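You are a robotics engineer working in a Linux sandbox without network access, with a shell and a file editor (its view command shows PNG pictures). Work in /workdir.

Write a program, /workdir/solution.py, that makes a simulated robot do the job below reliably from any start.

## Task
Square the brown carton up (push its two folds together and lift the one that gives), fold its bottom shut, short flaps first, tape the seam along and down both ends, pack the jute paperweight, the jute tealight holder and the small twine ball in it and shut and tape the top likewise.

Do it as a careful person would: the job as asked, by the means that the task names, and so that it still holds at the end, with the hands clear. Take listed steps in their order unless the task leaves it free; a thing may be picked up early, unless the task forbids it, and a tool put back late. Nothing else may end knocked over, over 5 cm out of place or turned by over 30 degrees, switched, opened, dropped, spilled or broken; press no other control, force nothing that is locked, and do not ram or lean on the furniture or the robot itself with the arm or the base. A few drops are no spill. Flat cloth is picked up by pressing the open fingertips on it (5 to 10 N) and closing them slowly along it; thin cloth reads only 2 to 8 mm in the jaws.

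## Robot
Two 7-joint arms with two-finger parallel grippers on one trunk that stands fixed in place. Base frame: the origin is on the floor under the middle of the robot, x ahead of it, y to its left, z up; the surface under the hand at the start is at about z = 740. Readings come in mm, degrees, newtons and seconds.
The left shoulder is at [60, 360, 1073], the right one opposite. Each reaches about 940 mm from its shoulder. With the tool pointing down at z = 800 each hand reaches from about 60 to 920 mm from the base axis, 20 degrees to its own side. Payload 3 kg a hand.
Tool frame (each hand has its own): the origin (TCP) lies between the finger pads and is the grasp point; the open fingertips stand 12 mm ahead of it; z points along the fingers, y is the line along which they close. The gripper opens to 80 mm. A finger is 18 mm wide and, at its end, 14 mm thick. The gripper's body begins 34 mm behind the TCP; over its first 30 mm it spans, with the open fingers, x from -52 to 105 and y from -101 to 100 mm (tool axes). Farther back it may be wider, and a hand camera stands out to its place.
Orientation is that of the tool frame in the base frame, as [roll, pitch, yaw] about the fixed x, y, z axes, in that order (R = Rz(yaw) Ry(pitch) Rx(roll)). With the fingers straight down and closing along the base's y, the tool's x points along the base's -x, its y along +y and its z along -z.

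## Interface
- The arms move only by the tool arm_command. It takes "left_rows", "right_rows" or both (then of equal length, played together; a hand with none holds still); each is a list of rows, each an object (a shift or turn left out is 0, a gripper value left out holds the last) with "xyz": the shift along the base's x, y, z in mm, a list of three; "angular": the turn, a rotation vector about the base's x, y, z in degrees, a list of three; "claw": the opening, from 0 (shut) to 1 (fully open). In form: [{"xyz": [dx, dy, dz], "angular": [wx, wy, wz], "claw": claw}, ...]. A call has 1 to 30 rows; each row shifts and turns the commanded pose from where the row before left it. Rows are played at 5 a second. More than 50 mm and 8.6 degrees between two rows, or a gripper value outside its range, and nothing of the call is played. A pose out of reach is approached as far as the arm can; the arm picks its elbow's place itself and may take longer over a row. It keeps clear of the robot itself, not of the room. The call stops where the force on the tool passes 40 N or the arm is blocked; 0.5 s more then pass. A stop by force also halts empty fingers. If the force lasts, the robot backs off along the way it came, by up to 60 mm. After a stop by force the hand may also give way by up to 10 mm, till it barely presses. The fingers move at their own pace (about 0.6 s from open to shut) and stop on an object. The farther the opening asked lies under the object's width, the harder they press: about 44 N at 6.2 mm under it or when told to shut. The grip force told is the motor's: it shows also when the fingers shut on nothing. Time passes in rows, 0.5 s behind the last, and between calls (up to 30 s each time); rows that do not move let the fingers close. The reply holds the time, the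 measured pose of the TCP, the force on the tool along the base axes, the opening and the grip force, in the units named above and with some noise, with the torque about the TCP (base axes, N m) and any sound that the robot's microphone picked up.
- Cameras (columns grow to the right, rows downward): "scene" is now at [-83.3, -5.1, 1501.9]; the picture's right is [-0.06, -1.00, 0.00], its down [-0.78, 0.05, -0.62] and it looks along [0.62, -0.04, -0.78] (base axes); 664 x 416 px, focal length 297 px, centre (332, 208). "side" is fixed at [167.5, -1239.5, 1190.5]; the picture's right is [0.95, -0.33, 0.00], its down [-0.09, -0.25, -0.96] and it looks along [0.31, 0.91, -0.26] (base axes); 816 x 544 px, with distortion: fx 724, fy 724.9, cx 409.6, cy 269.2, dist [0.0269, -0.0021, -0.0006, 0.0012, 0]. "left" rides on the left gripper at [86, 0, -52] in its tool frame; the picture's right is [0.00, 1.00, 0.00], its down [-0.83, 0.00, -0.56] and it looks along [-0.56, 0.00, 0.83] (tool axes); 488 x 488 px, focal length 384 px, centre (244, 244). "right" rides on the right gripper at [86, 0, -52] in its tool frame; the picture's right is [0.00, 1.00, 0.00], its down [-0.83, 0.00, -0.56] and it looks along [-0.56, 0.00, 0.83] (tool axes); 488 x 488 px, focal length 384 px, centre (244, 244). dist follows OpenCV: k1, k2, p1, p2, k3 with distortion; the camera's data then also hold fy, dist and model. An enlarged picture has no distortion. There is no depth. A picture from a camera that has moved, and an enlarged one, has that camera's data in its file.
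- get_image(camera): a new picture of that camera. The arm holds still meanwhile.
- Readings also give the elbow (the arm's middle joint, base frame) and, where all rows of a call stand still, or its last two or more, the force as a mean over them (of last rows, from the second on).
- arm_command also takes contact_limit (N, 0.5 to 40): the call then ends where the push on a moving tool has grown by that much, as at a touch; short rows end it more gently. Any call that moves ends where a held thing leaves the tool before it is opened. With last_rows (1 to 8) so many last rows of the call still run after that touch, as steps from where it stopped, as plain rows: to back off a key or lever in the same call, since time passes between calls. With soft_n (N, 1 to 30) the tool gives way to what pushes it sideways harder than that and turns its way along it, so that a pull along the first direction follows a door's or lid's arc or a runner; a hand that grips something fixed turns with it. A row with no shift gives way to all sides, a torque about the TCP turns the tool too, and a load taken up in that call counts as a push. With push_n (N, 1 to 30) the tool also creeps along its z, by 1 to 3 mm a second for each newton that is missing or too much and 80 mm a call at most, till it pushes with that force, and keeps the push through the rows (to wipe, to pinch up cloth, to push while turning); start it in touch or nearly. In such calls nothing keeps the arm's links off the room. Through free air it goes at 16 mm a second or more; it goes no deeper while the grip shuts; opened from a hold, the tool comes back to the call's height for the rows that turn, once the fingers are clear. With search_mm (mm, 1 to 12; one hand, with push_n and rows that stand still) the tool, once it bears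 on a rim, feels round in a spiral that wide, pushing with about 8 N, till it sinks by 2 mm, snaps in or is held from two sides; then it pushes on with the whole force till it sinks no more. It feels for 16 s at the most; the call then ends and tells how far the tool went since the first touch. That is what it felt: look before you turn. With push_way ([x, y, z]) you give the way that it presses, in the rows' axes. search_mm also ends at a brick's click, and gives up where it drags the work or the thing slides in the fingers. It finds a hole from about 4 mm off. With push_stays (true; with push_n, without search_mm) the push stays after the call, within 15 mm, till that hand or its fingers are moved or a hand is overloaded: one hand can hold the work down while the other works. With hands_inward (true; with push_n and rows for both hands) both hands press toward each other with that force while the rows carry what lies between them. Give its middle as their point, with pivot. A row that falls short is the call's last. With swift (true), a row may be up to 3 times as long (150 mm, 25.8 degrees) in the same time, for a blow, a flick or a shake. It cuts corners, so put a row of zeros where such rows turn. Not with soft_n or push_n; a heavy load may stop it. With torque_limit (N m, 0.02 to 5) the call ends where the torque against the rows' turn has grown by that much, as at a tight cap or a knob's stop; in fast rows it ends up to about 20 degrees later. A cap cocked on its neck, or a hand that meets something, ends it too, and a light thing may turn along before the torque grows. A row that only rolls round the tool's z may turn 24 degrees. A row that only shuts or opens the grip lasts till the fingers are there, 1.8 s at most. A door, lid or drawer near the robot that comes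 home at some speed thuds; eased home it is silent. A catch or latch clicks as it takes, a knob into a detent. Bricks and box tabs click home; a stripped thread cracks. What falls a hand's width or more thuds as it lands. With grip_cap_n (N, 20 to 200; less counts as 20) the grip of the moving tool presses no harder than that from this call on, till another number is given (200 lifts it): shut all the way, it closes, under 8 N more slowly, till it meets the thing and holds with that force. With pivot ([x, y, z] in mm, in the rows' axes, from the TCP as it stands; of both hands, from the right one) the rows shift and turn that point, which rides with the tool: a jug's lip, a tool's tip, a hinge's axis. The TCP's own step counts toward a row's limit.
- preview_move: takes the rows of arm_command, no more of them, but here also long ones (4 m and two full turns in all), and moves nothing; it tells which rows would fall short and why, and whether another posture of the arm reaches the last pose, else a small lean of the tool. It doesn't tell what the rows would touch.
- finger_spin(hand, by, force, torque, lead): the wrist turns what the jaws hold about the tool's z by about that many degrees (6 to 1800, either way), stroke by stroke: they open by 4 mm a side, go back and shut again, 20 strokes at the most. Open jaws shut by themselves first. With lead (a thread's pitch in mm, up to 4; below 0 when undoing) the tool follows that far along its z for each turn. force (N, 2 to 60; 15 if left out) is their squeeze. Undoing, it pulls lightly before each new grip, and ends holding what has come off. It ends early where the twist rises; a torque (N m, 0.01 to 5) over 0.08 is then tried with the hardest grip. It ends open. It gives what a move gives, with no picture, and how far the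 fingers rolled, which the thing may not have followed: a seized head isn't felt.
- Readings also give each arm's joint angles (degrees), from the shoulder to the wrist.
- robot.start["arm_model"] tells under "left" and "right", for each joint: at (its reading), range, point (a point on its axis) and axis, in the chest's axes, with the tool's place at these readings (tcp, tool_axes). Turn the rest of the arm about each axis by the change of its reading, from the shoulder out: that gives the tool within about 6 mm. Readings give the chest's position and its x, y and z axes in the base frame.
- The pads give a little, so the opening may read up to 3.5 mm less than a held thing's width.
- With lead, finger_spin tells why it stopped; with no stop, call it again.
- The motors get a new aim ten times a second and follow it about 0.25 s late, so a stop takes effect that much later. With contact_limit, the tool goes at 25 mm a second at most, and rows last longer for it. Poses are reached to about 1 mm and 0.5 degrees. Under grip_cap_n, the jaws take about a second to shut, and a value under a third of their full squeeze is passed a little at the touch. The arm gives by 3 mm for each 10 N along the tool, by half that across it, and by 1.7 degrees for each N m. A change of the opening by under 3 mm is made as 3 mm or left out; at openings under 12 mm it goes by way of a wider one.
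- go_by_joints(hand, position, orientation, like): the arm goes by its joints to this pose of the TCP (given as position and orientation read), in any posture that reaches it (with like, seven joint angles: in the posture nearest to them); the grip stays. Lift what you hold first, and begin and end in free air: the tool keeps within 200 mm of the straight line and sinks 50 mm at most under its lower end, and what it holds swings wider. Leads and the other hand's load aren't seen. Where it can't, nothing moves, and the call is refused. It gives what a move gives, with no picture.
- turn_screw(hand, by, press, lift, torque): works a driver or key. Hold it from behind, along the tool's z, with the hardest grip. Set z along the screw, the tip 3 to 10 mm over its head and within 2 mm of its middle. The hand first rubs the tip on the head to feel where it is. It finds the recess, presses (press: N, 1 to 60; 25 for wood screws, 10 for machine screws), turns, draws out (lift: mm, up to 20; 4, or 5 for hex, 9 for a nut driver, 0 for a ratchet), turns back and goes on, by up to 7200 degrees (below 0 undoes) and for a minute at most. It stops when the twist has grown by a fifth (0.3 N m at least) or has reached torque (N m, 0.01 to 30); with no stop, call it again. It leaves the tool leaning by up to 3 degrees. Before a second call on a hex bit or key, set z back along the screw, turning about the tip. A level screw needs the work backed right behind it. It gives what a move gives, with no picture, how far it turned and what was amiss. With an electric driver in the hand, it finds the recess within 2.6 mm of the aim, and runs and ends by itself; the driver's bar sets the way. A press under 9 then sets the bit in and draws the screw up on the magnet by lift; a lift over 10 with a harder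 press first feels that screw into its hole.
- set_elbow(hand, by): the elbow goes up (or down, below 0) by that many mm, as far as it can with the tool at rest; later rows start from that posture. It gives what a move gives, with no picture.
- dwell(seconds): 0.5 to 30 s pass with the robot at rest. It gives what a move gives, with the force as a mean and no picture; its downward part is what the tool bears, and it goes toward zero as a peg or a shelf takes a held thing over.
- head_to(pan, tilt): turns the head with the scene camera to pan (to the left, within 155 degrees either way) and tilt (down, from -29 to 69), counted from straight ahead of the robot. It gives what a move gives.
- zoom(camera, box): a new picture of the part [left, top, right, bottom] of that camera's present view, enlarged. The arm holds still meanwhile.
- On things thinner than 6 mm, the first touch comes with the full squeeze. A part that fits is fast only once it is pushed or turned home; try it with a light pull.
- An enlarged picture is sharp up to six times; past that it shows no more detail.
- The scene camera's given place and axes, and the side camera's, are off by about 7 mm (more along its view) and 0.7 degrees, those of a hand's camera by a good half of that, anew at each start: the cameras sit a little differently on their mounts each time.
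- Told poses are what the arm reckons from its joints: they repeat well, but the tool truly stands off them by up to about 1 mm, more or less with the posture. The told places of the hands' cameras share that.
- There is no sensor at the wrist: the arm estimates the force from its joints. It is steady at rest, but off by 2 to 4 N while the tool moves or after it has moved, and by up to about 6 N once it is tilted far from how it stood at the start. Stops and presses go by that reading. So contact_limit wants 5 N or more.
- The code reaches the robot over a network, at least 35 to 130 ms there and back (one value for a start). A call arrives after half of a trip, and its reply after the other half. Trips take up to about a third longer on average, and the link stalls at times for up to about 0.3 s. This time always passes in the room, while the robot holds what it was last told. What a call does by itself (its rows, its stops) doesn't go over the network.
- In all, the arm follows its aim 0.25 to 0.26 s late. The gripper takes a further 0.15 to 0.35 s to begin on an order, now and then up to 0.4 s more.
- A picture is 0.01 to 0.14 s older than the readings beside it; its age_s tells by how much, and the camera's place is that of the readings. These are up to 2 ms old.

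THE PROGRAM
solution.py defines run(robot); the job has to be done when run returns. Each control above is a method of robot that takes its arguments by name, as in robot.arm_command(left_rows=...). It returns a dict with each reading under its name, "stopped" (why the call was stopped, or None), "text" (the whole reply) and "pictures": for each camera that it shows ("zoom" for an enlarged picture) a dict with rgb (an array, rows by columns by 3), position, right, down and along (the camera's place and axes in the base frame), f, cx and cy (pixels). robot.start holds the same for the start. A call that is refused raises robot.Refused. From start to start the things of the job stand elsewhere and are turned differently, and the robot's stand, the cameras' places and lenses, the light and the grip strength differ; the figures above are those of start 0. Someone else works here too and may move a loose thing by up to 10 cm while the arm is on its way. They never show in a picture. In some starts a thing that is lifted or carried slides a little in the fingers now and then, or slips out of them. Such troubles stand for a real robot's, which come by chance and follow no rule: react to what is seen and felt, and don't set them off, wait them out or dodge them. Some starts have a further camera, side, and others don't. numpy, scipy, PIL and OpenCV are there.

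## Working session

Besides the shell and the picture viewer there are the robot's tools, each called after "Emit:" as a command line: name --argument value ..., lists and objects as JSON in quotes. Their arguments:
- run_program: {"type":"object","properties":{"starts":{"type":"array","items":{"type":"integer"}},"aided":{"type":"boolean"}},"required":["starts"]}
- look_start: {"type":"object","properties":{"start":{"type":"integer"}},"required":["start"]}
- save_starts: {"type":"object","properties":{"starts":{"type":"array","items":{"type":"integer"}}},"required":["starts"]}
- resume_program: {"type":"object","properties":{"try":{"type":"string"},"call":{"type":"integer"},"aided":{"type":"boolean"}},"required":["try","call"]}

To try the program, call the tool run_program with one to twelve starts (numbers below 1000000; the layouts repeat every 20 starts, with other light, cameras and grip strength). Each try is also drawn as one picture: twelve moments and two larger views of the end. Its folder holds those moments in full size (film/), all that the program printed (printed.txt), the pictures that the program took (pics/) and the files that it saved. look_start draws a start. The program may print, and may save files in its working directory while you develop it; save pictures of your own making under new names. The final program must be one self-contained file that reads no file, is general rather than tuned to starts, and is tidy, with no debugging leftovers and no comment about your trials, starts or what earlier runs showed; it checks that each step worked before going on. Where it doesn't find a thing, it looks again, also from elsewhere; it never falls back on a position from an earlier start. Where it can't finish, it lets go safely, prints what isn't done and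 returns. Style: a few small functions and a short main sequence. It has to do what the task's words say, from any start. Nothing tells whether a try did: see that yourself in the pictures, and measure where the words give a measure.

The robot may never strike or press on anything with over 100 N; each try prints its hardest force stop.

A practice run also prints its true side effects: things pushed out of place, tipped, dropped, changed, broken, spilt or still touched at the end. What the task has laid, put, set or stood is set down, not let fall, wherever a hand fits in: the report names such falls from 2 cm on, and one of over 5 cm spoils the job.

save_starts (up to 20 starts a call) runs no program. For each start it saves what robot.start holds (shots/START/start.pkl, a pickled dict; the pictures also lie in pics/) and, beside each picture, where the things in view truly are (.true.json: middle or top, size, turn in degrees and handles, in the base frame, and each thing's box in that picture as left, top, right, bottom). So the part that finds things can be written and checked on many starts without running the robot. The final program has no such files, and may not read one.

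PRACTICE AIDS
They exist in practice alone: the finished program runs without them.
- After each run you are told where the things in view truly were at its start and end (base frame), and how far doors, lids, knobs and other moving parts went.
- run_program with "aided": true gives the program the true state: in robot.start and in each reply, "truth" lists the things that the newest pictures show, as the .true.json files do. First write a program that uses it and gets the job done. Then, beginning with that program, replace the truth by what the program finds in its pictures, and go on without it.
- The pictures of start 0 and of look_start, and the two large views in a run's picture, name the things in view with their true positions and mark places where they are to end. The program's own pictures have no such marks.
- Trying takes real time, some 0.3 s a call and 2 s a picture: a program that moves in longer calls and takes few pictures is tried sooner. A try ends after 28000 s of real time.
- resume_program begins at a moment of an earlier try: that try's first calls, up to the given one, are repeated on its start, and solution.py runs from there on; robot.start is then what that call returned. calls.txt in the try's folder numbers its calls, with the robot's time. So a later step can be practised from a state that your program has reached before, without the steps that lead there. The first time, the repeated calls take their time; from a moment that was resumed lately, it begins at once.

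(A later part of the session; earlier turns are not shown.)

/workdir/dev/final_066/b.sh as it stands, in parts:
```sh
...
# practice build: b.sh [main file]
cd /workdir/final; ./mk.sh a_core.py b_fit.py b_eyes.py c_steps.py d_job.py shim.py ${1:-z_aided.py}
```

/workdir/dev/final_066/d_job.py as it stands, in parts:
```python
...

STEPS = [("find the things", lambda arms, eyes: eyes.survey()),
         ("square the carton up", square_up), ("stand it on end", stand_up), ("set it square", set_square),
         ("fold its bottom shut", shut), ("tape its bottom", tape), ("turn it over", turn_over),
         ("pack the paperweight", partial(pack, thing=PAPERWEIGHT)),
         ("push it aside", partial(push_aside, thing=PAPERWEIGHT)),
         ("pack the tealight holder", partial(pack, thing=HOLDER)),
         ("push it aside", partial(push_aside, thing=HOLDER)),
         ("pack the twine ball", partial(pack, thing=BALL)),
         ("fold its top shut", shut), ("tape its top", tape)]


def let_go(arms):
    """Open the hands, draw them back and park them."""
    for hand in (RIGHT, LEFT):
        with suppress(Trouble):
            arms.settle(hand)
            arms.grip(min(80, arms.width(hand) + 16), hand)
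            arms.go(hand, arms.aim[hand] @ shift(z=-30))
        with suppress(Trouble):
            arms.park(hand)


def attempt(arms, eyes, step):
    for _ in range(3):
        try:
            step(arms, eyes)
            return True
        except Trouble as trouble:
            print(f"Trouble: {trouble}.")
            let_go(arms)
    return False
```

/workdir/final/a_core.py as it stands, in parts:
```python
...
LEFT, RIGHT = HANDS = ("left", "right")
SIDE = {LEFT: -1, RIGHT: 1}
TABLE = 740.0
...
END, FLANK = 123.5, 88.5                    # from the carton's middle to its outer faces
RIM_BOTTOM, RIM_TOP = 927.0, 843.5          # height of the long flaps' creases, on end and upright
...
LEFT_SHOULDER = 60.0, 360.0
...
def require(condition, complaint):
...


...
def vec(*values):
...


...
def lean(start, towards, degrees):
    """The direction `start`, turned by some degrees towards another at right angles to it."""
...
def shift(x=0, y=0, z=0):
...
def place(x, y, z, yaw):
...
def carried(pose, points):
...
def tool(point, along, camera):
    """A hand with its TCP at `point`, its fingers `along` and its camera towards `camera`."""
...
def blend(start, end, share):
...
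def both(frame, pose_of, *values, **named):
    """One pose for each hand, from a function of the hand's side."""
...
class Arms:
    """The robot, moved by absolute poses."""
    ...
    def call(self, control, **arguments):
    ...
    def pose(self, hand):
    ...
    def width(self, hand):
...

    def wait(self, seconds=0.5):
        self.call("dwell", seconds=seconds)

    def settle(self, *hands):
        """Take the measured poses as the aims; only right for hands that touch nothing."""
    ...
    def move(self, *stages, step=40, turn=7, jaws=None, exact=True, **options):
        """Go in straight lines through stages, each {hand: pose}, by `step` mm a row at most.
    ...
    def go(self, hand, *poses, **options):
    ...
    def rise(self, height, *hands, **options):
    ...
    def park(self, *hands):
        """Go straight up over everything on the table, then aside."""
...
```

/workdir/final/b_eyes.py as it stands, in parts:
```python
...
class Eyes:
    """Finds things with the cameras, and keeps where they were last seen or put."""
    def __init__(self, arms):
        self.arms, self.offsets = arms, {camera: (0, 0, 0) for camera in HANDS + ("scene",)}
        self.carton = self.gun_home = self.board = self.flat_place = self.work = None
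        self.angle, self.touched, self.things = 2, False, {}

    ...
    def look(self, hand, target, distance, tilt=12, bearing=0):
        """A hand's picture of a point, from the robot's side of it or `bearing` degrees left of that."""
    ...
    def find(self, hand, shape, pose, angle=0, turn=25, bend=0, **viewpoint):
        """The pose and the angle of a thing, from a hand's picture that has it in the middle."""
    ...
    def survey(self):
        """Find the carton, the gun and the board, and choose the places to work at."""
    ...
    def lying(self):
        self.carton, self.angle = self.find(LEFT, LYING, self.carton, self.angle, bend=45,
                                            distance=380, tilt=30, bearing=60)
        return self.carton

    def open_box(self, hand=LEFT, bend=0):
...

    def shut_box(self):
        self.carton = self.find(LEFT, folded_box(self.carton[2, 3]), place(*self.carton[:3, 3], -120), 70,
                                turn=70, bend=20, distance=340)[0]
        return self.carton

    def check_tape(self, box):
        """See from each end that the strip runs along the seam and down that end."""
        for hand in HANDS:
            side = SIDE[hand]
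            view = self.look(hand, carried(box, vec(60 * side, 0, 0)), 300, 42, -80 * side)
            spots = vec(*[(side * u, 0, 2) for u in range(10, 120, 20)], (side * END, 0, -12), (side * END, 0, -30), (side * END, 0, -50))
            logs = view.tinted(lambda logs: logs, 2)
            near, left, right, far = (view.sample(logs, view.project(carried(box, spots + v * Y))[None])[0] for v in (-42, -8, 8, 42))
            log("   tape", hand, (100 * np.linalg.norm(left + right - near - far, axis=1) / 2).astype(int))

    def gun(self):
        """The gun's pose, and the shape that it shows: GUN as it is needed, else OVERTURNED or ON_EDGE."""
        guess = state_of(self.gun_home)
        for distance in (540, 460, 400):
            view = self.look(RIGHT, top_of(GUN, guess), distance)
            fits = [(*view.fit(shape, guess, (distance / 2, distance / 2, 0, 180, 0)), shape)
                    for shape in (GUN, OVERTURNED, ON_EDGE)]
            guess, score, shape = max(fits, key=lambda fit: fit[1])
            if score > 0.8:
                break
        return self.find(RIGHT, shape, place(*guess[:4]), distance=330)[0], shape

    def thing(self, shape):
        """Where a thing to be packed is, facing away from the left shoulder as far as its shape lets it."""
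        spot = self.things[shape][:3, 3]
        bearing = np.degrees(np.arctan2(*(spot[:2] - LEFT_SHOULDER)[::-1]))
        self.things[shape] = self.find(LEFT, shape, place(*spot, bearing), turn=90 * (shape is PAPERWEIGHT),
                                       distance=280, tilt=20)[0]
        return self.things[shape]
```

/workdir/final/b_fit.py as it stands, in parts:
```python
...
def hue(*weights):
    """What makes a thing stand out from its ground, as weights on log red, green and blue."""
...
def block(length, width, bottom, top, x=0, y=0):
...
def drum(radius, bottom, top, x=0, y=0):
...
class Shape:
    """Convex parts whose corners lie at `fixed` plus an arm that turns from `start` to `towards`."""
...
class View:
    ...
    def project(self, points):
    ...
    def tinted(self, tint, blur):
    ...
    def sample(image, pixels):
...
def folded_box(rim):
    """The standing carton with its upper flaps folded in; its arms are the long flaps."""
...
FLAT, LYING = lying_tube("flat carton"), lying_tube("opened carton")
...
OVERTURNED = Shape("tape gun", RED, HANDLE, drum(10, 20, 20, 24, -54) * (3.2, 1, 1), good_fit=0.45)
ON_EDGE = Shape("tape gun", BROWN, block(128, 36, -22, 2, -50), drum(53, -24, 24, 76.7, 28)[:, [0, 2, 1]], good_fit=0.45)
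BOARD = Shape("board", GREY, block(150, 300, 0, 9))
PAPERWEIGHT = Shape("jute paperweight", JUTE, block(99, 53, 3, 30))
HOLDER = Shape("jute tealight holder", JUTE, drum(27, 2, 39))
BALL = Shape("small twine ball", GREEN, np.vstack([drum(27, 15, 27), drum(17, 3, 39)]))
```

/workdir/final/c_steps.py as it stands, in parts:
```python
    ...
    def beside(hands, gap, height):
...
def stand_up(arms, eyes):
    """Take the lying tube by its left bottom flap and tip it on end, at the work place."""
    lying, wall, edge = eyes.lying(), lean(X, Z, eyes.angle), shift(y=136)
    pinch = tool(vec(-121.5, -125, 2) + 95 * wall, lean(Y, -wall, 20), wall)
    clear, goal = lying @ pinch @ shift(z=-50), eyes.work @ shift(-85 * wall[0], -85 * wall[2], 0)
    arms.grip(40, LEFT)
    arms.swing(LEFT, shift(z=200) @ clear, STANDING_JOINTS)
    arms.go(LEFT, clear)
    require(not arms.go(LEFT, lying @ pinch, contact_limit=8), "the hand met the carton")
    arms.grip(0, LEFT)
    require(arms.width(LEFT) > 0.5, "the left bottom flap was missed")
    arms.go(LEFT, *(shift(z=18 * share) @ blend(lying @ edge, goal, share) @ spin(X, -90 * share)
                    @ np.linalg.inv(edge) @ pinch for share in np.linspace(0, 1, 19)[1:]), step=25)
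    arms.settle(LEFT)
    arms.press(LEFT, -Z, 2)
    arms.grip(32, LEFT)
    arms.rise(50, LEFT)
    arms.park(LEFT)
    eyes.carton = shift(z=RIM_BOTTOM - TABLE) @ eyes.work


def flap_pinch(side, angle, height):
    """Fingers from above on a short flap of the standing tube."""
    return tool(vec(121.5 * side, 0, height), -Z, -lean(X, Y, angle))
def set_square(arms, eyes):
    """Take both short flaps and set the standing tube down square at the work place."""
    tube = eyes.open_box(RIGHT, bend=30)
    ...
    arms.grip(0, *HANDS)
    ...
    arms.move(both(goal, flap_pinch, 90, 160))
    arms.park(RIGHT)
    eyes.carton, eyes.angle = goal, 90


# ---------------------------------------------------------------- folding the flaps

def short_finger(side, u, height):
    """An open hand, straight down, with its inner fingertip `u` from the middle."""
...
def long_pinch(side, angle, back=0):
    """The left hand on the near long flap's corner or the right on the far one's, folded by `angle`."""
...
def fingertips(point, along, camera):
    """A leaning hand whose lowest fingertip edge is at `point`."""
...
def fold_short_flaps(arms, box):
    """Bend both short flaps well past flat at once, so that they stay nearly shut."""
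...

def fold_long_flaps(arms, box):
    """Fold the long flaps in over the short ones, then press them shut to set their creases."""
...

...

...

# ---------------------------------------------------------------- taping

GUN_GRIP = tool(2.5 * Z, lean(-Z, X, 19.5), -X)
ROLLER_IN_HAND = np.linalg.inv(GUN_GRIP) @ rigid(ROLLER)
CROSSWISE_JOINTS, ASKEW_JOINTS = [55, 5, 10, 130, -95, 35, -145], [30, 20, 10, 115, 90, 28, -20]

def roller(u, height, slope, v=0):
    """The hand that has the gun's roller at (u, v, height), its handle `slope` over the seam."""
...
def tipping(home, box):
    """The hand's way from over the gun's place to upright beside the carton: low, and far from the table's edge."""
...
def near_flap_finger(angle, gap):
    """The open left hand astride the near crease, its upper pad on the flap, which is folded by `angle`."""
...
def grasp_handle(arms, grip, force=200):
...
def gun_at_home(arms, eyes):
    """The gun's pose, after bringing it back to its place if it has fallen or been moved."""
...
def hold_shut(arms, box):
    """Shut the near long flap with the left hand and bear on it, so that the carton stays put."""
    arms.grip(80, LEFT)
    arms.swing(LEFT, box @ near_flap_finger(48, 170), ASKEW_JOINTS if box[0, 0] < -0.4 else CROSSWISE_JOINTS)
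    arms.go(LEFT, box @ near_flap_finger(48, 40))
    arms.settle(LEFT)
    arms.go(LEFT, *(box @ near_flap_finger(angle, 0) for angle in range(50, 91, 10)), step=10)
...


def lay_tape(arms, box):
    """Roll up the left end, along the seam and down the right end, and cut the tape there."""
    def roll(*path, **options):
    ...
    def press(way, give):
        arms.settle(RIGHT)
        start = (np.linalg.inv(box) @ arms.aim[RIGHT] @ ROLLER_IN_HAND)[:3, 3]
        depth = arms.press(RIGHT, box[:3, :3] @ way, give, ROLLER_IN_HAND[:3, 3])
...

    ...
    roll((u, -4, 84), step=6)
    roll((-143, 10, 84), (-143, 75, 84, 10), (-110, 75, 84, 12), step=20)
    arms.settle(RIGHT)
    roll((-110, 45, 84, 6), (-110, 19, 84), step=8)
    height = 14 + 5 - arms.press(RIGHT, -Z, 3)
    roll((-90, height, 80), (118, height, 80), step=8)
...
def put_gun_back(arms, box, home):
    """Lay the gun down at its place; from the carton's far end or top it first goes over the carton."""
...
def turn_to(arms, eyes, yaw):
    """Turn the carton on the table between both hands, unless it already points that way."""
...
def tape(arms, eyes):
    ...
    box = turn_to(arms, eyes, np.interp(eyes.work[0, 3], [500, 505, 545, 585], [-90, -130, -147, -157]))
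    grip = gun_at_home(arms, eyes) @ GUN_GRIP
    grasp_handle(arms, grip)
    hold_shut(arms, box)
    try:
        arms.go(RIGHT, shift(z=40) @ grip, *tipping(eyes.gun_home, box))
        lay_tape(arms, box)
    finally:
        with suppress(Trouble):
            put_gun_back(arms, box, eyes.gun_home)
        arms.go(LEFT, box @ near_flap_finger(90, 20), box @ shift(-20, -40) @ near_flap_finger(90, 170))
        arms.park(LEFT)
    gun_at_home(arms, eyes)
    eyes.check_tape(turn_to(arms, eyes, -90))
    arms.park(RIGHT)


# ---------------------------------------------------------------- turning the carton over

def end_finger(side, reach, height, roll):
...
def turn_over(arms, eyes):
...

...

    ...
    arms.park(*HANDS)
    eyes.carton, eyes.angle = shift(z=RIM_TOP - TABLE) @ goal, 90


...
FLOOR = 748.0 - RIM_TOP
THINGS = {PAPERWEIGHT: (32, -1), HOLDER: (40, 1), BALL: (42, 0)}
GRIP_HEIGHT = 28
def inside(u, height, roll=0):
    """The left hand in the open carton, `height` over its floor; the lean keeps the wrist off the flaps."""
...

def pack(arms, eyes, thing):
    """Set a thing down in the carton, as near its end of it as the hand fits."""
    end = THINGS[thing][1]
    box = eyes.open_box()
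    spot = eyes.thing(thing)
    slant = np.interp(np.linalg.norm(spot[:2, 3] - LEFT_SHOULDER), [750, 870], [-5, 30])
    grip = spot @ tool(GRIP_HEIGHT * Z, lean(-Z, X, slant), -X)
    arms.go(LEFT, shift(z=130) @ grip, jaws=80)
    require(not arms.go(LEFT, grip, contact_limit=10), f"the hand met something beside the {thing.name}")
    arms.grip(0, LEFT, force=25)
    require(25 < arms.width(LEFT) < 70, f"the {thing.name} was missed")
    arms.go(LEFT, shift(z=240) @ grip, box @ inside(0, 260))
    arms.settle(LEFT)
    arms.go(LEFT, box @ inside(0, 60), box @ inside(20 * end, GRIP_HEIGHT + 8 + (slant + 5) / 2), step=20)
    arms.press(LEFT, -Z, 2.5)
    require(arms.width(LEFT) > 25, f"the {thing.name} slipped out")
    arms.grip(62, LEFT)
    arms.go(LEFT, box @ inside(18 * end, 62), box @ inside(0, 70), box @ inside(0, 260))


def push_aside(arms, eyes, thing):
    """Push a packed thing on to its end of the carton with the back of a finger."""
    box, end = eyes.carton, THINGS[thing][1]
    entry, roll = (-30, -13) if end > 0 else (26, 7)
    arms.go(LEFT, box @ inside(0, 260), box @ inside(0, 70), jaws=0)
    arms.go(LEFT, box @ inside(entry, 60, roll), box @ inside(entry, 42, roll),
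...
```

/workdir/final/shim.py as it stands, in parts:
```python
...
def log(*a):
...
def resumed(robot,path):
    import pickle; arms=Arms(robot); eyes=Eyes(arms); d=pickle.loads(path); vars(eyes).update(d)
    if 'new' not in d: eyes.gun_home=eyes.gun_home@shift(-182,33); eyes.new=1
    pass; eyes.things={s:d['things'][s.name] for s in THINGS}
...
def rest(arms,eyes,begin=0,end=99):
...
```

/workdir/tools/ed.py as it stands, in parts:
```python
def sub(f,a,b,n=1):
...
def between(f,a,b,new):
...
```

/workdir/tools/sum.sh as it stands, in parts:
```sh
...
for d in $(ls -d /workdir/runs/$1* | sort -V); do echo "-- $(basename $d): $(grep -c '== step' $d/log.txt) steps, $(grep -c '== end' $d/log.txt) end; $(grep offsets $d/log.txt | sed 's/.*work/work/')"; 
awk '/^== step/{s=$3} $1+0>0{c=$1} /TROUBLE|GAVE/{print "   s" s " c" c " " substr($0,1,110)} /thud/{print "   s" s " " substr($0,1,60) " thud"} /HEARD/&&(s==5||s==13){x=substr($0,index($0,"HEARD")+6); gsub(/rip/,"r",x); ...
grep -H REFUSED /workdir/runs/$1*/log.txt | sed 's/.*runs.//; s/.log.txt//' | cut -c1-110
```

```bash
cd /workdir && cat > /tmp/e.py <<'P'
exec(open('/workdir/tools/ed.py').read())
between('b_fit.py','ON_EDGE = ','BOARD = ','''ON_EDGE = Shape("tape gun", hue(6, 0, -6), block(128, 36, -16, 4, -50),
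                np.vstack([drum(53, -24, 24, 76.7, 28)[:, [0, 2, 1]], block(10, 48, 0, 1, 170)]), good_fit=0.45)
''')
sub('b_fit.py','block(99, 53, 3, 30))','block(99, 53, 3, 30), good_fit=0.48)')
sub('b_fit.py','drum(27, 2, 39))','drum(27, 2, 39), good_fit=0.5)')
sub('a_core.py','''    def wait(self''','''    def holds(self, hand):
        return self.width(hand) > 15 and self.readings[hand + "_gripper_force"] > 8

    def wait(self''')
# eyes
sub('b_eyes.py','self.angle, self.touched, self.things = 2, False, {}','self.angle, self.flaps, self.touched, self.things = 2, 0, False, {}')
sub('b_eyes.py','''self.find(LEFT, LYING, self.carton, self.angle, bend=45,
                                            distance=380, tilt=30, bearing=60)''','''self.find(LEFT, LYING, shift(z=TABLE - self.carton[2, 3]) @ self.carton, self.angle,
                                            bend=45, distance=380, tilt=30, bearing=60)''')
between('b_eyes.py','    def shut_box(self):','    def gun(self)','''    def shut_box(self):
        self.carton, self.flaps = self.find(LEFT, folded_box(self.carton[2, 3]), place(*self.carton[:3, 3], -120),
                                            self.flaps, turn=70, bend=30, distance=340)
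        return self.carton

    def tape_on(self, box, spots):
        """Whether these spots of the carton's right half, and their twins on the left, differ from the card beside."""
        contrasts = []
        for hand in HANDS:
            view = self.look(hand, carried(box, 60 * SIDE[hand] * X), 300, 42, -80 * SIDE[hand])
            logs, points = view.tinted(lambda logs: logs, 2), np.array([spots]) * (SIDE[hand], 1, 1)
            near, left, right, far = (view.sample(logs, view.project(carried(box, points + v * Y)))[0]
                                      for v in (-42, -8, 8, 42))
            contrasts += list(np.linalg.norm(left + right - near - far, axis=1) / 2)
        self.arms.park(RIGHT)
        log("   tape", (100 * np.array(contrasts)).astype(int))
        return not np.any(np.array(contrasts) < 0.22)

''')
between('b_eyes.py','        self.things[shape] = self.find(LEFT',None,'''        pose = self.find(LEFT, shape, place(*spot, bearing), turn=90 * (shape is PAPERWEIGHT), distance=280, tilt=20)[0]
        pose[2, 3] = TABLE + 9 * np.all(abs((np.linalg.inv(self.board) @ pose)[:2, 3]) < (80, 155))
        self.things[shape] = pose
        return pose
''')
# steps
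sub('c_steps.py','''    eyes.carton = shift(z=RIM_BOTTOM - TABLE) @ eyes.work


''','''    eyes.carton = shift(z=RIM_BOTTOM - TABLE) @ eyes.work
    eyes.open_box(RIGHT, bend=30)


''')
sub('c_steps.py','''    arms.park(RIGHT)
    eyes.carton, eyes.angle = goal, 90
''','''    eyes.carton, eyes.angle = goal, 90
    eyes.open_box(bend=30)
    require(abs(eyes.angle - 90) < 9, "the carton is not square")
    eyes.angle = 90
''')
between('c_steps.py','def fold_long_flaps(','# ---------------------------------------------------------------- taping','''def fold_long_flaps(arms, box, start):
    """Fold the long flaps in from the angle `start`; the near one leads, so as to keep the short ones down."""
    def holding(height, v=-26):
        return box @ fingertips(vec(0, v, height), lean(-Z, -Y, 30), -Y)

    def pinch(hand):
        arms.go(hand, box @ long_pinch(SIDE[hand], start), step=20)
        arms.grip(0, hand)
        require(arms.width(hand) > 0.5, "a long flap was missed")

    def fold(hand, first, last):
        arms.go(hand, *(box @ long_pinch(SIDE[hand], angle) for angle in np.linspace(first, last, 10)[1:]))

    arms.go(LEFT, box @ long_pinch(-1, start, 70), jaws=32 + start)
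    arms.go(RIGHT, holding(130), jaws=80)
    arms.go(RIGHT, holding(30), holding(-6), step=20)
    pinch(LEFT)
    fold(LEFT, start, 38)
    arms.go(RIGHT, holding(30, -12), holding(140, 0), box @ short_finger(1, 150, 190))
    arms.go(RIGHT, box @ long_pinch(1, start, 70), jaws=32 + start)
    pinch(RIGHT)
    fold(LEFT, 38, 60)
    fold(RIGHT, start, 60)
    arms.move(*(both(box, long_pinch, angle) for angle in (65, 70, 75)))
    arms.wait(6)
    arms.move(*(both(box, long_pinch, angle) for angle in range(70, 44, -5)))
    arms.grip(16, *HANDS)
    arms.move(both(box, long_pinch, 45, 50), both(shift(z=80) @ box, long_pinch, 45, 130))
    arms.park(RIGHT)


def set_creases(arms, box):
    """Keep both long flaps pressed shut for a while, so that they spring back less."""
    def straddling(height):
        return box @ fingertips(vec(-35, 0, height), lean(-Z, X, 20), -X)

    arms.go(LEFT, straddling(150), straddling(70), jaws=76)
    arms.go(LEFT, straddling(-3), step=8)
    arms.wait(10)
    arms.go(LEFT, straddling(130), step=20)


def shut(arms, eyes):
    """Fold the flaps in, short ones first; a second go takes the long ones as they stand."""
    if eyes.flaps:
        box, start = eyes.shut_box(), max(0, eyes.flaps)
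    else:
        box, start = eyes.open_box(), 0
        fold_short_flaps(arms, box)
    eyes.flaps = 25
    if start < 35:
        fold_long_flaps(arms, box, start)
    set_creases(arms, box)
    eyes.flaps = 50
    eyes.shut_box()
    require(eyes.flaps > 38, "the long flaps stand up")


''')
sub('c_steps.py','''    roll((-143, 10, 84), (-143, 75, 84, 10), (-110, 75, 84, 12), step=20)
    arms.settle(RIGHT)
    roll((-110, 45, 84, 6), (-110, 19, 84), step=8)
    height = 14 + 5 - arms.press(RIGHT, -Z, 3)''','''    roll((-143, 10, 84), (-143, 75, 84, 10), (-104, 75, 84, 17), step=20)
    arms.settle(RIGHT)
    roll((-104, 45, 84, 9), (-104, 19, 84), step=8)
    height = 19 - arms.press(RIGHT, -Z, 3)''')
sub('c_steps.py','''    arms.settle(RIGHT)
    if arms.width(RIGHT) > 15:''','''    arms.settle(RIGHT)
    if arms.holds(RIGHT):''')
between('c_steps.py','    grip = gun_at_home(arms, eyes) @ GUN_GRIP','# ---------------------------------------------------------------- turning the carton over','''    grip = gun_at_home(arms, eyes) @ GUN_GRIP
    grasp_handle(arms, grip)
    hold_shut(arms, box)
    try:
        arms.go(RIGHT, shift(z=40) @ grip, *tipping(eyes.gun_home, box))
        lay_tape(arms, box)
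    finally:
        for _ in range(2):
            with suppress(Trouble):
                put_gun_back(arms, box, eyes.gun_home)
        arms.go(LEFT, box @ near_flap_finger(90, 20), box @ shift(-20, -40) @ near_flap_finger(90, 170))
        arms.park(LEFT)
        eyes.flaps = 70
    require(not arms.holds(RIGHT), "the gun was not put down")
    require(eyes.tape_on(turn_to(arms, eyes, -90), STRIP), "the tape has a gap")


''')
sub('c_steps.py','CROSSWISE_JOINTS, ASKEW','STRIP = [(u, 0, 2) for u in range(10, 120, 20)] + [(END, 0, -depth) for depth in (12, 30, 50)]\nCROSSWISE_JOINTS, ASKEW')
sub('c_steps.py','''    eyes.carton, eyes.angle = shift(z=RIM_TOP - TABLE) @ goal, 90
''','''    eyes.carton, eyes.flaps = shift(z=RIM_TOP - TABLE) @ goal, 0
    tail = [(END, 0, TABLE - RIM_TOP + height) for height in (14, 32)]
    require(eyes.tape_on(eyes.open_box(), tail), "the taped bottom is not down")
''')
between('c_steps.py','def pack(','def push_aside(','''def pack(arms, eyes, thing):
    """Set a thing down in the carton, as near its end of it as the hand fits; to reach far the hand leans."""
    end, box, spot = THINGS[thing], eyes.open_box(), eyes.thing(thing)
    slant = np.interp(np.linalg.norm(spot[:2, 3] - LEFT_SHOULDER), [750, 870], [-5, 30])
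    grip = spot @ tool(GRIP_HEIGHT * Z, lean(-Z, X, slant), -X)
    arms.go(LEFT, shift(z=130) @ grip, jaws=80)
    require(not arms.go(LEFT, grip, contact_limit=10), f"the hand met something beside the {thing.name}")
    arms.grip(0, LEFT, force=25)
    require(25 < arms.width(LEFT) < 70, f"the {thing.name} was missed")
    try:
        arms.go(LEFT, shift(z=210) @ grip, box @ inside(0, 240))
        arms.settle(LEFT)
        arms.go(LEFT, box @ inside(0, 60), box @ inside(20 * end, GRIP_HEIGHT + 11 + slant / 2), step=20)
        arms.press(LEFT, -Z, 2.5)
        require(arms.width(LEFT) > 25, f"the {thing.name} slipped out")
    except Trouble:
        hand = arms.pose(LEFT)
        eyes.things[thing] = place(*hand[:2, 3], TABLE + 5, 0)
        if np.any(abs((np.linalg.inv(box) @ hand)[:2, 3]) > (100, 65)):
            raise
    arms.grip(62, LEFT)
    arms.go(LEFT, box @ inside(18 * end, 62), box @ inside(0, 70), box @ inside(0, 260))


''')
sub('c_steps.py','THINGS = {PAPERWEIGHT: (32, -1), HOLDER: (40, 1), BALL: (42, 0)}','THINGS = {PAPERWEIGHT: -1, HOLDER: 1, BALL: 0}      # the end of the carton that each goes to')
sub('c_steps.py','box, end = eyes.carton, THINGS[thing][1]','box, end = eyes.carton, THINGS[thing]')
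sub('c_steps.py','''    arms.grip(80, LEFT)
    arms.grip(60, LEFT)
''','''    arms.grip(80, LEFT)
    require(arms.width(LEFT) > 70, f"the {thing.name} did not make room")
    arms.grip(60, LEFT)
''')
between('d_job.py','STEPS = ','def attempt(','''STEPS = [("find the things", lambda arms, eyes: eyes.survey()),
         ("square the carton up", square_up), ("stand it on end", stand_up), ("set it square", set_square),
         ("fold its bottom shut", shut), ("tape its bottom", tape), ("put the gun back", gun_at_home),
         ("turn the carton over", turn_over),
         ("pack the paperweight", partial(pack, thing=PAPERWEIGHT)),
         ("push it aside", partial(push_aside, thing=PAPERWEIGHT)),
         ("pack the tealight holder", partial(pack, thing=HOLDER)),
         ("push it aside", partial(push_aside, thing=HOLDER)),
         ("pack the twine ball", partial(pack, thing=BALL)),
         ("fold the top shut", shut), ("tape the top", tape), ("put the gun back", gun_at_home)]


def let_go(arms):
    """Set down what a hand holds, open the hands, draw them back and park them."""
    for hand in (RIGHT, LEFT):
        with suppress(Trouble):
            arms.settle(hand)
            if arms.holds(hand) and arms.aim[hand][2, 3] > TABLE + 45:
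                arms.rise(TABLE + 30 - arms.aim[hand][2, 3], hand, contact_limit=8)
        with suppress(Trouble):
            arms.grip(min(80, arms.width(hand) + 16), hand)
            arms.go(hand, arms.aim[hand] @ shift(z=-30))
        with suppress(Trouble):
            arms.park(hand)


''')
sub('shim.py',"if 'new' not in d:","eyes.flaps=d.get('flaps',0)\n    if 'new' not in d:")
P
python3 /tmp/e.py; sed -i 's/(s==5||s==13)/(s==5||s==14)/g; s/sub(\/ \*tape (left|right) \*\/,""); t=t $0/sub(\/ *tape *\\[\/,""); sub(\/\\]\/,""); m=999; for(i=1;i<=NF;i++) if($i+0<m) m=$i+0; t=t" min" m (m<35?"["$0"]":"")/' tools/sum.sh
cat > final/z_exp.py <<'P'


def run(robot):
    arms = Arms(robot); eyes = Eyes(arms)
    rest(arms, eyes, 0, 5)
    home=eyes.gun_home; box=eyes.carton
    low=tipping(home,box); hi=box@roller(230,120,60)
    tests=[('low7',low[:8]),('low9',low),('r3',low+[blend(low[-1],hi,.3)]),('r6',low+[blend(low[-1],hi,.6)]),('r9',low+[blend(low[-1],hi,.9)])]
    for tag,path in tests:
        try:
            grip=gun_at_home(arms,eyes)@GUN_GRIP
            grasp_handle(arms,grip)
            arms.go(RIGHT,shift(z=40)@grip,*path)
            arms.call('arm_command',right_rows=[{'claw':1}]); arms.wait(2); arms.settle(); arms.park(RIGHT)
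            eyes.look(RIGHT,home[:3,3],540)
            g=NEW.get('red tape gun')
            log('DROP',tag,'home',home[:2,3].round(),*((np.array(g['centre']).round(),'yaw %.0f tilt %.0f'%(g['yaw'],g['tilt'])) if g else ('unseen',)))
        except Trouble as e:
            log('DROPFAIL',tag,e); let_go(arms)
            if 'found' in str(e) or 'made out' in str(e): return
    rest(arms, eyes, 5)
P
final/b.sh z_exp.py
```

```text
(no output)
```

Emit:
run_program --starts '[14,19,9]' --aided true

```text
start 14: the program ran to its end; ended at 662 s after 396 calls; force stops 0; side effects: none; picture: runs/070_start14/film.png
truly, at the start (base frame, mm): brown carton middle [520.0, -90.0, 742.0], turned -90.0 degrees; jute paperweight middle [578.0, 245.0, 765.0], turned 76.0 degrees; brown carton inside top [475.0, -90.0, 828.0], turned -90.0 degrees; jute tealight holder middle [675.0, 220.0, 769.0], turned 76.0 degrees; small twine ball middle [481.0, 270.0, 770.0], turned 76.0 degrees; brown carton back wall middle [520.0, -260.0, 752.0], turned to 178.0 degrees (shut 90.0, open 0.0); brown carton back top flap middle [614.0, -260.0, 752.0], turned to 0.0 degrees (shut 90.0, open 0.0); brown carton front top flap middle [614.0, -90.0, 742.0], turned to 0.0 degrees (shut 90.0, open 0.0); brown carton left wall middle [520.0, -55.0, 749.0], turned to 2.0 degrees (shut 90.0, open 0.0); brown carton left top flap middle [610.0, -55.0, 749.0], turned to 0.0 degrees (shut 90.0, open 0.0); carton leaflet middle [815.0, -145.0, 873.0], turned -90.0 degrees; brown carton back bottom flap middle [426.0, -260.0, 752.0], turned to 0.0 degrees (shut 90.0, open 0.0); brown carton front bottom flap middle [426.0, -90.0, 742.0], turned to 0.0 degrees (shut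 90.0, open 0.0); brown carton left bottom flap middle [430.0, -55.0, 749.0], turned to 0.0 degrees (shut 90.0, open 0.0); project board middle [578.0, 245.0, 744.0], turned 76.0 degrees; red tape gun middle [550.0, -479.0, 769.0], turned 0.0 degrees
truly, at the end (base frame, mm): brown carton middle [263.0, 6.0, 870.0], turned -76.0 degrees; jute paperweight middle [578.0, 245.0, 765.0], turned 76.0 degrees; brown carton inside top [345.0, 27.0, 918.0], turned -76.0 degrees; jute tealight holder middle [675.0, 220.0, 769.0], turned 76.0 degrees; small twine ball middle [481.0, 270.0, 770.0], turned 76.0 degrees
truly, parts that move: brown carton back wall turns from 90 (shut) to 0 (open) degrees: 178 at the start, 49.3 to 178 on the way, 88 at the end; brown carton back top flap turns from 90 (shut) to 0 (open) degrees: 0 at the start, -0.2 to 1.2 on the way, 1 at the end; brown carton front top flap turns from 90 (shut) to 0 (open) degrees: 0 at the start, 0 to 0.8 on the way, 0.7 at the end; brown carton left wall turns from 90 (shut) to 0 (open) degrees: 2 at the start, 2 to 130.7 on the way, 92 at the end; brown carton left top flap turns from 90 (shut) to 0 (open) degrees: 0 at the start, 0 to 0.5 on the way, 0.4 at the end; brown carton back bottom flap turns from 90 (shut) to 0 (open) degrees: 0 at the start, -1.9 to 87.7 on the way, 51.4 at the end; brown carton front bottom flap turns from 90 (shut) to 0 (open) degrees: 0 at the start, -2.1 to 86.5 on the way, 50.3 at the end; brown carton left bottom flap turns from 90 (shut) to 0 (open) degrees: 0 at the start, -3.5 to 124.5 on the way, 88.8 at the end

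start 19: the program ran to its end; ended at 579 s after 355 calls; force stops 2, the hardest at 53 N; side effects: none; picture: runs/070_start19/film.png
truly, at the start (base frame, mm): brown carton middle [561.0, -79.0, 742.0], turned -95.0 degrees; jute paperweight middle [667.0, 205.0, 765.0], turned 102.0 degrees; brown carton inside top [517.0, -75.0, 828.0], turned -95.0 degrees; jute tealight holder middle [765.0, 226.0, 769.0], turned 102.0 degrees; small twine ball middle [569.0, 185.0, 770.0], turned 102.0 degrees; brown carton back wall middle [548.0, -248.0, 752.0], turned to 178.0 degrees (shut 90.0, open 0.0); brown carton left wall middle [564.0, -44.0, 749.0], turned to 2.0 degrees (shut 90.0, open 0.0); brown carton back top flap middle [641.0, -255.0, 752.0], turned to 0.0 degrees (shut 90.0, open 0.0); brown carton front top flap middle [655.0, -86.0, 742.0], turned to 0.0 degrees (shut 90.0, open 0.0); brown carton left top flap middle [654.0, -51.0, 749.0], turned to 0.0 degrees (shut 90.0, open 0.0); carton leaflet middle [822.0, -151.0, 873.0], turned -101.0 degrees; brown carton back bottom flap middle [454.0, -240.0, 752.0], turned to 0.0 degrees (shut 90.0, open 0.0); brown carton front bottom flap middle [468.0, -71.0, 742.0], turned to 0.0 degrees (shut 90.0, open 0.0); brown carton left bottom flap middle [475.0, -36.0, 749.0], turned to 0.0 degrees (shut 90.0, open 0.0); project board middle [667.0, 205.0, 744.0], turned 102.0 degrees
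truly, at the end (base frame, mm): brown carton middle [321.0, -155.0, 876.0], turned -94.0 degrees; jute paperweight middle [667.0, 205.0, 765.0], turned 102.0 degrees; brown carton inside top [407.0, -161.0, 921.0], turned -94.0 degrees; jute tealight holder middle [765.0, 226.0, 769.0], turned 102.0 degrees; small twine ball middle [569.0, 185.0, 770.0], turned 102.0 degrees; brown carton right wall middle [400.0, -283.0, 876.0], turned to 89.6 degrees (shut 90.0, open 0.0); brown carton right bottom flap middle [403.0, -240.0, 928.0], turned to 83.2 degrees (shut 90.0, open 0.0)
truly, parts that move: brown carton back wall turns from 90 (shut) to 0 (open) degrees: 178 at the start, 50.3 to 178 on the way, 90.4 at the end; brown carton left wall turns from 90 (shut) to 0 (open) degrees: 2 at the start, 2 to 129.7 on the way, 89.6 at the end; brown carton back top flap turns from 90 (shut) to 0 (open) degrees: 0 at the start, 0 to 1.6 on the way, 1.1 at the end; brown carton front top flap turns from 90 (shut) to 0 (open) degrees: 0 at the start, 0 to 1.4 on the way, 1.4 at the end; brown carton left top flap turns from 90 (shut) to 0 (open) degrees: 0 at the start, 0 to 0.7 on the way, 0.4 at the end; brown carton back bottom flap turns from 90 (shut) to 0 (open) degrees: 0 at the start, -1.3 to 2.2 on the way, -0.5 at the end; brown carton front bottom flap turns from 90 (shut) to 0 (open) degrees: 0 at the start, -3.1 to 47.8 on the way, 24.2 at the end; brown carton left bottom flap turns from 90 (shut) to 0 (open) degrees: 0 at the start, -3.1 to 118.9 on the way, 84.8 at the end
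Trouble: the arm was stopped (stopped in row 9 (left hand): the force on the tool passed its limit at 45 N (the readings are from after the stop); the commanded pose is now the measured one).
Trouble: a long flap was missed.
Trouble: the arm was stopped (stopped in row 9 (left hand): the force on the tool passed its limit at 53 N (the readings are from after the stop); the commanded pose is now the measured one).
GAVE UP 4

start 9: the program ran to its end; ended at 446 s after 254 calls; force stops 1, the hardest at 40 N; side effects: tape gun on the floor; picture: runs/070_start9/film.png
truly, at the start (base frame, mm): brown carton middle [547.0, -174.0, 742.0], turned -72.0 degrees; jute paperweight middle [628.0, 199.0, 765.0], turned -84.0 degrees; brown carton inside top [504.0, -188.0, 828.0], turned -72.0 degrees; jute tealight holder middle [528.0, 188.0, 769.0], turned -84.0 degrees; small twine ball middle [727.0, 209.0, 770.0], turned -84.0 degrees; brown carton left bottom flap middle [450.0, -169.0, 749.0], turned to 0.0 degrees (shut 90.0, open 0.0); brown carton front bottom flap middle [458.0, -203.0, 742.0], turned to 0.0 degrees (shut 90.0, open 0.0); project board middle [628.0, 199.0, 744.0], turned -84.0 degrees; brown carton left wall middle [536.0, -141.0, 749.0], turned to 2.0 degrees (shut 90.0, open 0.0); brown carton back bottom flap middle [511.0, -365.0, 752.0], turned to 0.0 degrees (shut 90.0, open 0.0); brown carton back wall middle [600.0, -335.0, 752.0], turned to 178.0 degrees (shut 90.0, open 0.0); brown carton right bottom flap middle [525.0, -397.0, 745.0], turned to -0.0 degrees (shut 90.0, open 0.0); brown carton right wall middle [611.0, -369.0, 745.0], turned to 2.0 degrees (shut 90.0, open 0.0); brown carton left top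 flap middle [621.0, -113.0, 749.0], turned to 0.0 degrees (shut 90.0, open 0.0); brown carton front top flap middle [636.0, -145.0, 742.0], turned to 0.0 degrees (shut 90.0, open 0.0); brown carton back top flap middle [689.0, -306.0, 752.0], turned to 0.0 degrees (shut 90.0, open 0.0)
truly, at the end (base frame, mm): brown carton middle [414.0, -205.0, 872.0], turned -90.0 degrees; jute paperweight middle [628.0, 199.0, 765.0], turned -84.0 degrees; brown carton inside top [500.0, -205.0, 919.0], turned -90.0 degrees; jute tealight holder middle [528.0, 188.0, 769.0], turned -84.0 degrees; small twine ball middle [727.0, 209.0, 770.0], turned -84.0 degrees; brown carton right wall middle [501.0, -330.0, 874.0], turned to 87.8 degrees (shut 90.0, open 0.0); brown carton right bottom flap middle [501.0, -287.0, 922.0], turned to 88.9 degrees (shut 90.0, open 0.0); brown carton front bottom flap middle [445.0, -205.0, 952.0], turned to 49.6 degrees (shut 90.0, open 0.0); brown carton right top flap middle [503.0, -331.0, 785.0], turned to -1.1 degrees (shut 90.0, open 0.0)
truly, parts that move: brown carton left bottom flap turns from 90 (shut) to 0 (open) degrees: 0 at the start, -3.8 to 122 on the way, 88.8 at the end; brown carton front bottom flap turns from 90 (shut) to 0 (open) degrees: 0 at the start, -2.4 to 84.9 on the way, 49.6 at the end; brown carton left wall turns from 90 (shut) to 0 (open) degrees: 2 at the start, 2 to 125.6 on the way, 87.8 at the end; brown carton back bottom flap turns from 90 (shut) to 0 (open) degrees: 0 at the start, -1.4 to 86.3 on the way, 50.5 at the end; brown carton back wall turns from 90 (shut) to 0 (open) degrees: 178 at the start, 54.4 to 178 on the way, 92.2 at the end; brown carton right bottom flap turns from 90 (shut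) to 0 (open) degrees: -0 at the start, -0.2 to 123.7 on the way, 88.9 at the end; brown carton right wall turns from 90 (shut) to 0 (open) degrees: 2 at the start, 2 to 125.6 on the way, 87.8 at the end; brown carton left top flap turns from 90 (shut) to 0 (open) degrees: 0 at the start, 0 to 1.1 on the way, 1.1 at the end
```

```bash
cd /workdir; tools/sum.sh 070 | cut -c1-170; grep -H "DROP" runs/070*/log.txt | sed 's/runs.070_//; s/.log.txt//' | cut -c1-120
```

```text
-- 070_start9: 5 steps, 1 end; work [ 501.4 -207.7] flat [ 466.8 -241.6]
   s4 213 arm R[472 -550 915] F[0 -1 0] w80.0 | bbf=50 Fbf=50 rw=8 thud
   s4 c242 TROUBLE the tape gun was not found
   g
-- 070_start14: 5 steps, 1 end; work [ 404.3 -172.6] flat [ 455.  -171.1]
   s4 311 arm R[484 -494 1035] F[0 -1 -2] w79.7 | rw=92 C[266 -6 8 thud
   s4 c333 TROUBLE the hand met the gun
   s4 c384 TROUBLE the tape gun was not found
   g
-- 070_start19: 5 steps, 0 end; work [ 404.9 -172.9] flat [ 455.  -159.8]
   s4 c208 TROUBLE the arm was stopped (stopped in row 9 (left hand): the force on the tool passed its limit at 45 N (the
   s4 c236 TROUBLE a long flap was missed
   s4 c253 TROUBLE the arm was stopped (stopped in row 9 (left hand): the force on the tool passed its limit at 53 N (the
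   s4 c265 GAVE UP 4
   s4 c343 TROUBLE the tape gun was not found
   g
start14:DROP low7 home [ 509. -496.] unseen
start14:DROP low9 home [ 509. -496.] unseen
start14:DROP r3 home [ 509. -496.] unseen
start14:DROPFAIL r6 the hand met the gun
start14:DROPFAIL r9 the tape gun was not found
start19:DROP low7 home [ 506. -574.] unseen
start19:DROP low9 home [ 506. -574.] unseen
start19:DROPFAIL r3 the tape gun was not found
start9:DROP low7 home [ 592. -533.] unseen
start9:DROPFAIL low9 the tape gun was not found
```

```bash
cd /workdir && ls && wc -l final/*.py && ls runs | tail -20 && cat tools/sum.sh
```

```text
__pycache__
dev
final
pics
runs
shots
solution.py
start0
tools
view
  218 final/a_core.py
  172 final/b_eyes.py
  122 final/b_fit.py
  520 final/c_steps.py
   39 final/d_job.py
   75 final/shim.py
    5 final/z_aided.py
   21 final/z_exp.py
   10 final/z_main.py
   12 final/z_res.py
 1194 total
065_start8
065_start9
066_start13
066_start14
066_start15
066_start16
066_start17
066_start18
066_start19
066_start8
067_start18
068_start18
068_start7
068_start9
069_start1
069_start7
069_start9
070_start14
070_start19
070_start9
#!/bin/bash
# summary of runs: sum.sh 056
for d in $(ls -d /workdir/runs/$1* | sort -V); do echo "-- $(basename $d): $(grep -c '== step' $d/log.txt) steps, $(grep -c '== end' $d/log.txt) end; $(grep offsets $d/log.txt | sed 's/.*work/work/')"; 
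awk '/^== step/{s=$3} $1+0>0{c=$1} /TROUBLE|GAVE/{print "   s" s " c" c " " substr($0,1,110)} /thud/{print "   s" s " " substr($0,1,60) " thud"} /HEARD/&&(s==5||s==14){x=substr($0,index($0,"HEARD")+6); gsub(/rip/,"r",x); gsub(/snap/,"S",x); gsub(/[, ]/,"",x); p=p" "substr(x,1,6)} /pressed/&&(s==5||s==14){p=p" <"$2">"; g=$4} /   tape/{sub(/ *tape *\[/,""); sub(/\]/,""); m=999; for(i=1;i<=NF;i++) if($i+0<m) m=$i+0; t=t" min" m (m<35?"["$0"]":"")} END{print "   g" g p; if (t) print "   " t}' $d/log.txt; done
grep -H REFUSED /workdir/runs/$1*/log.txt | sed 's/.*runs.//; s/.log.txt//' | cut -c1-110
```

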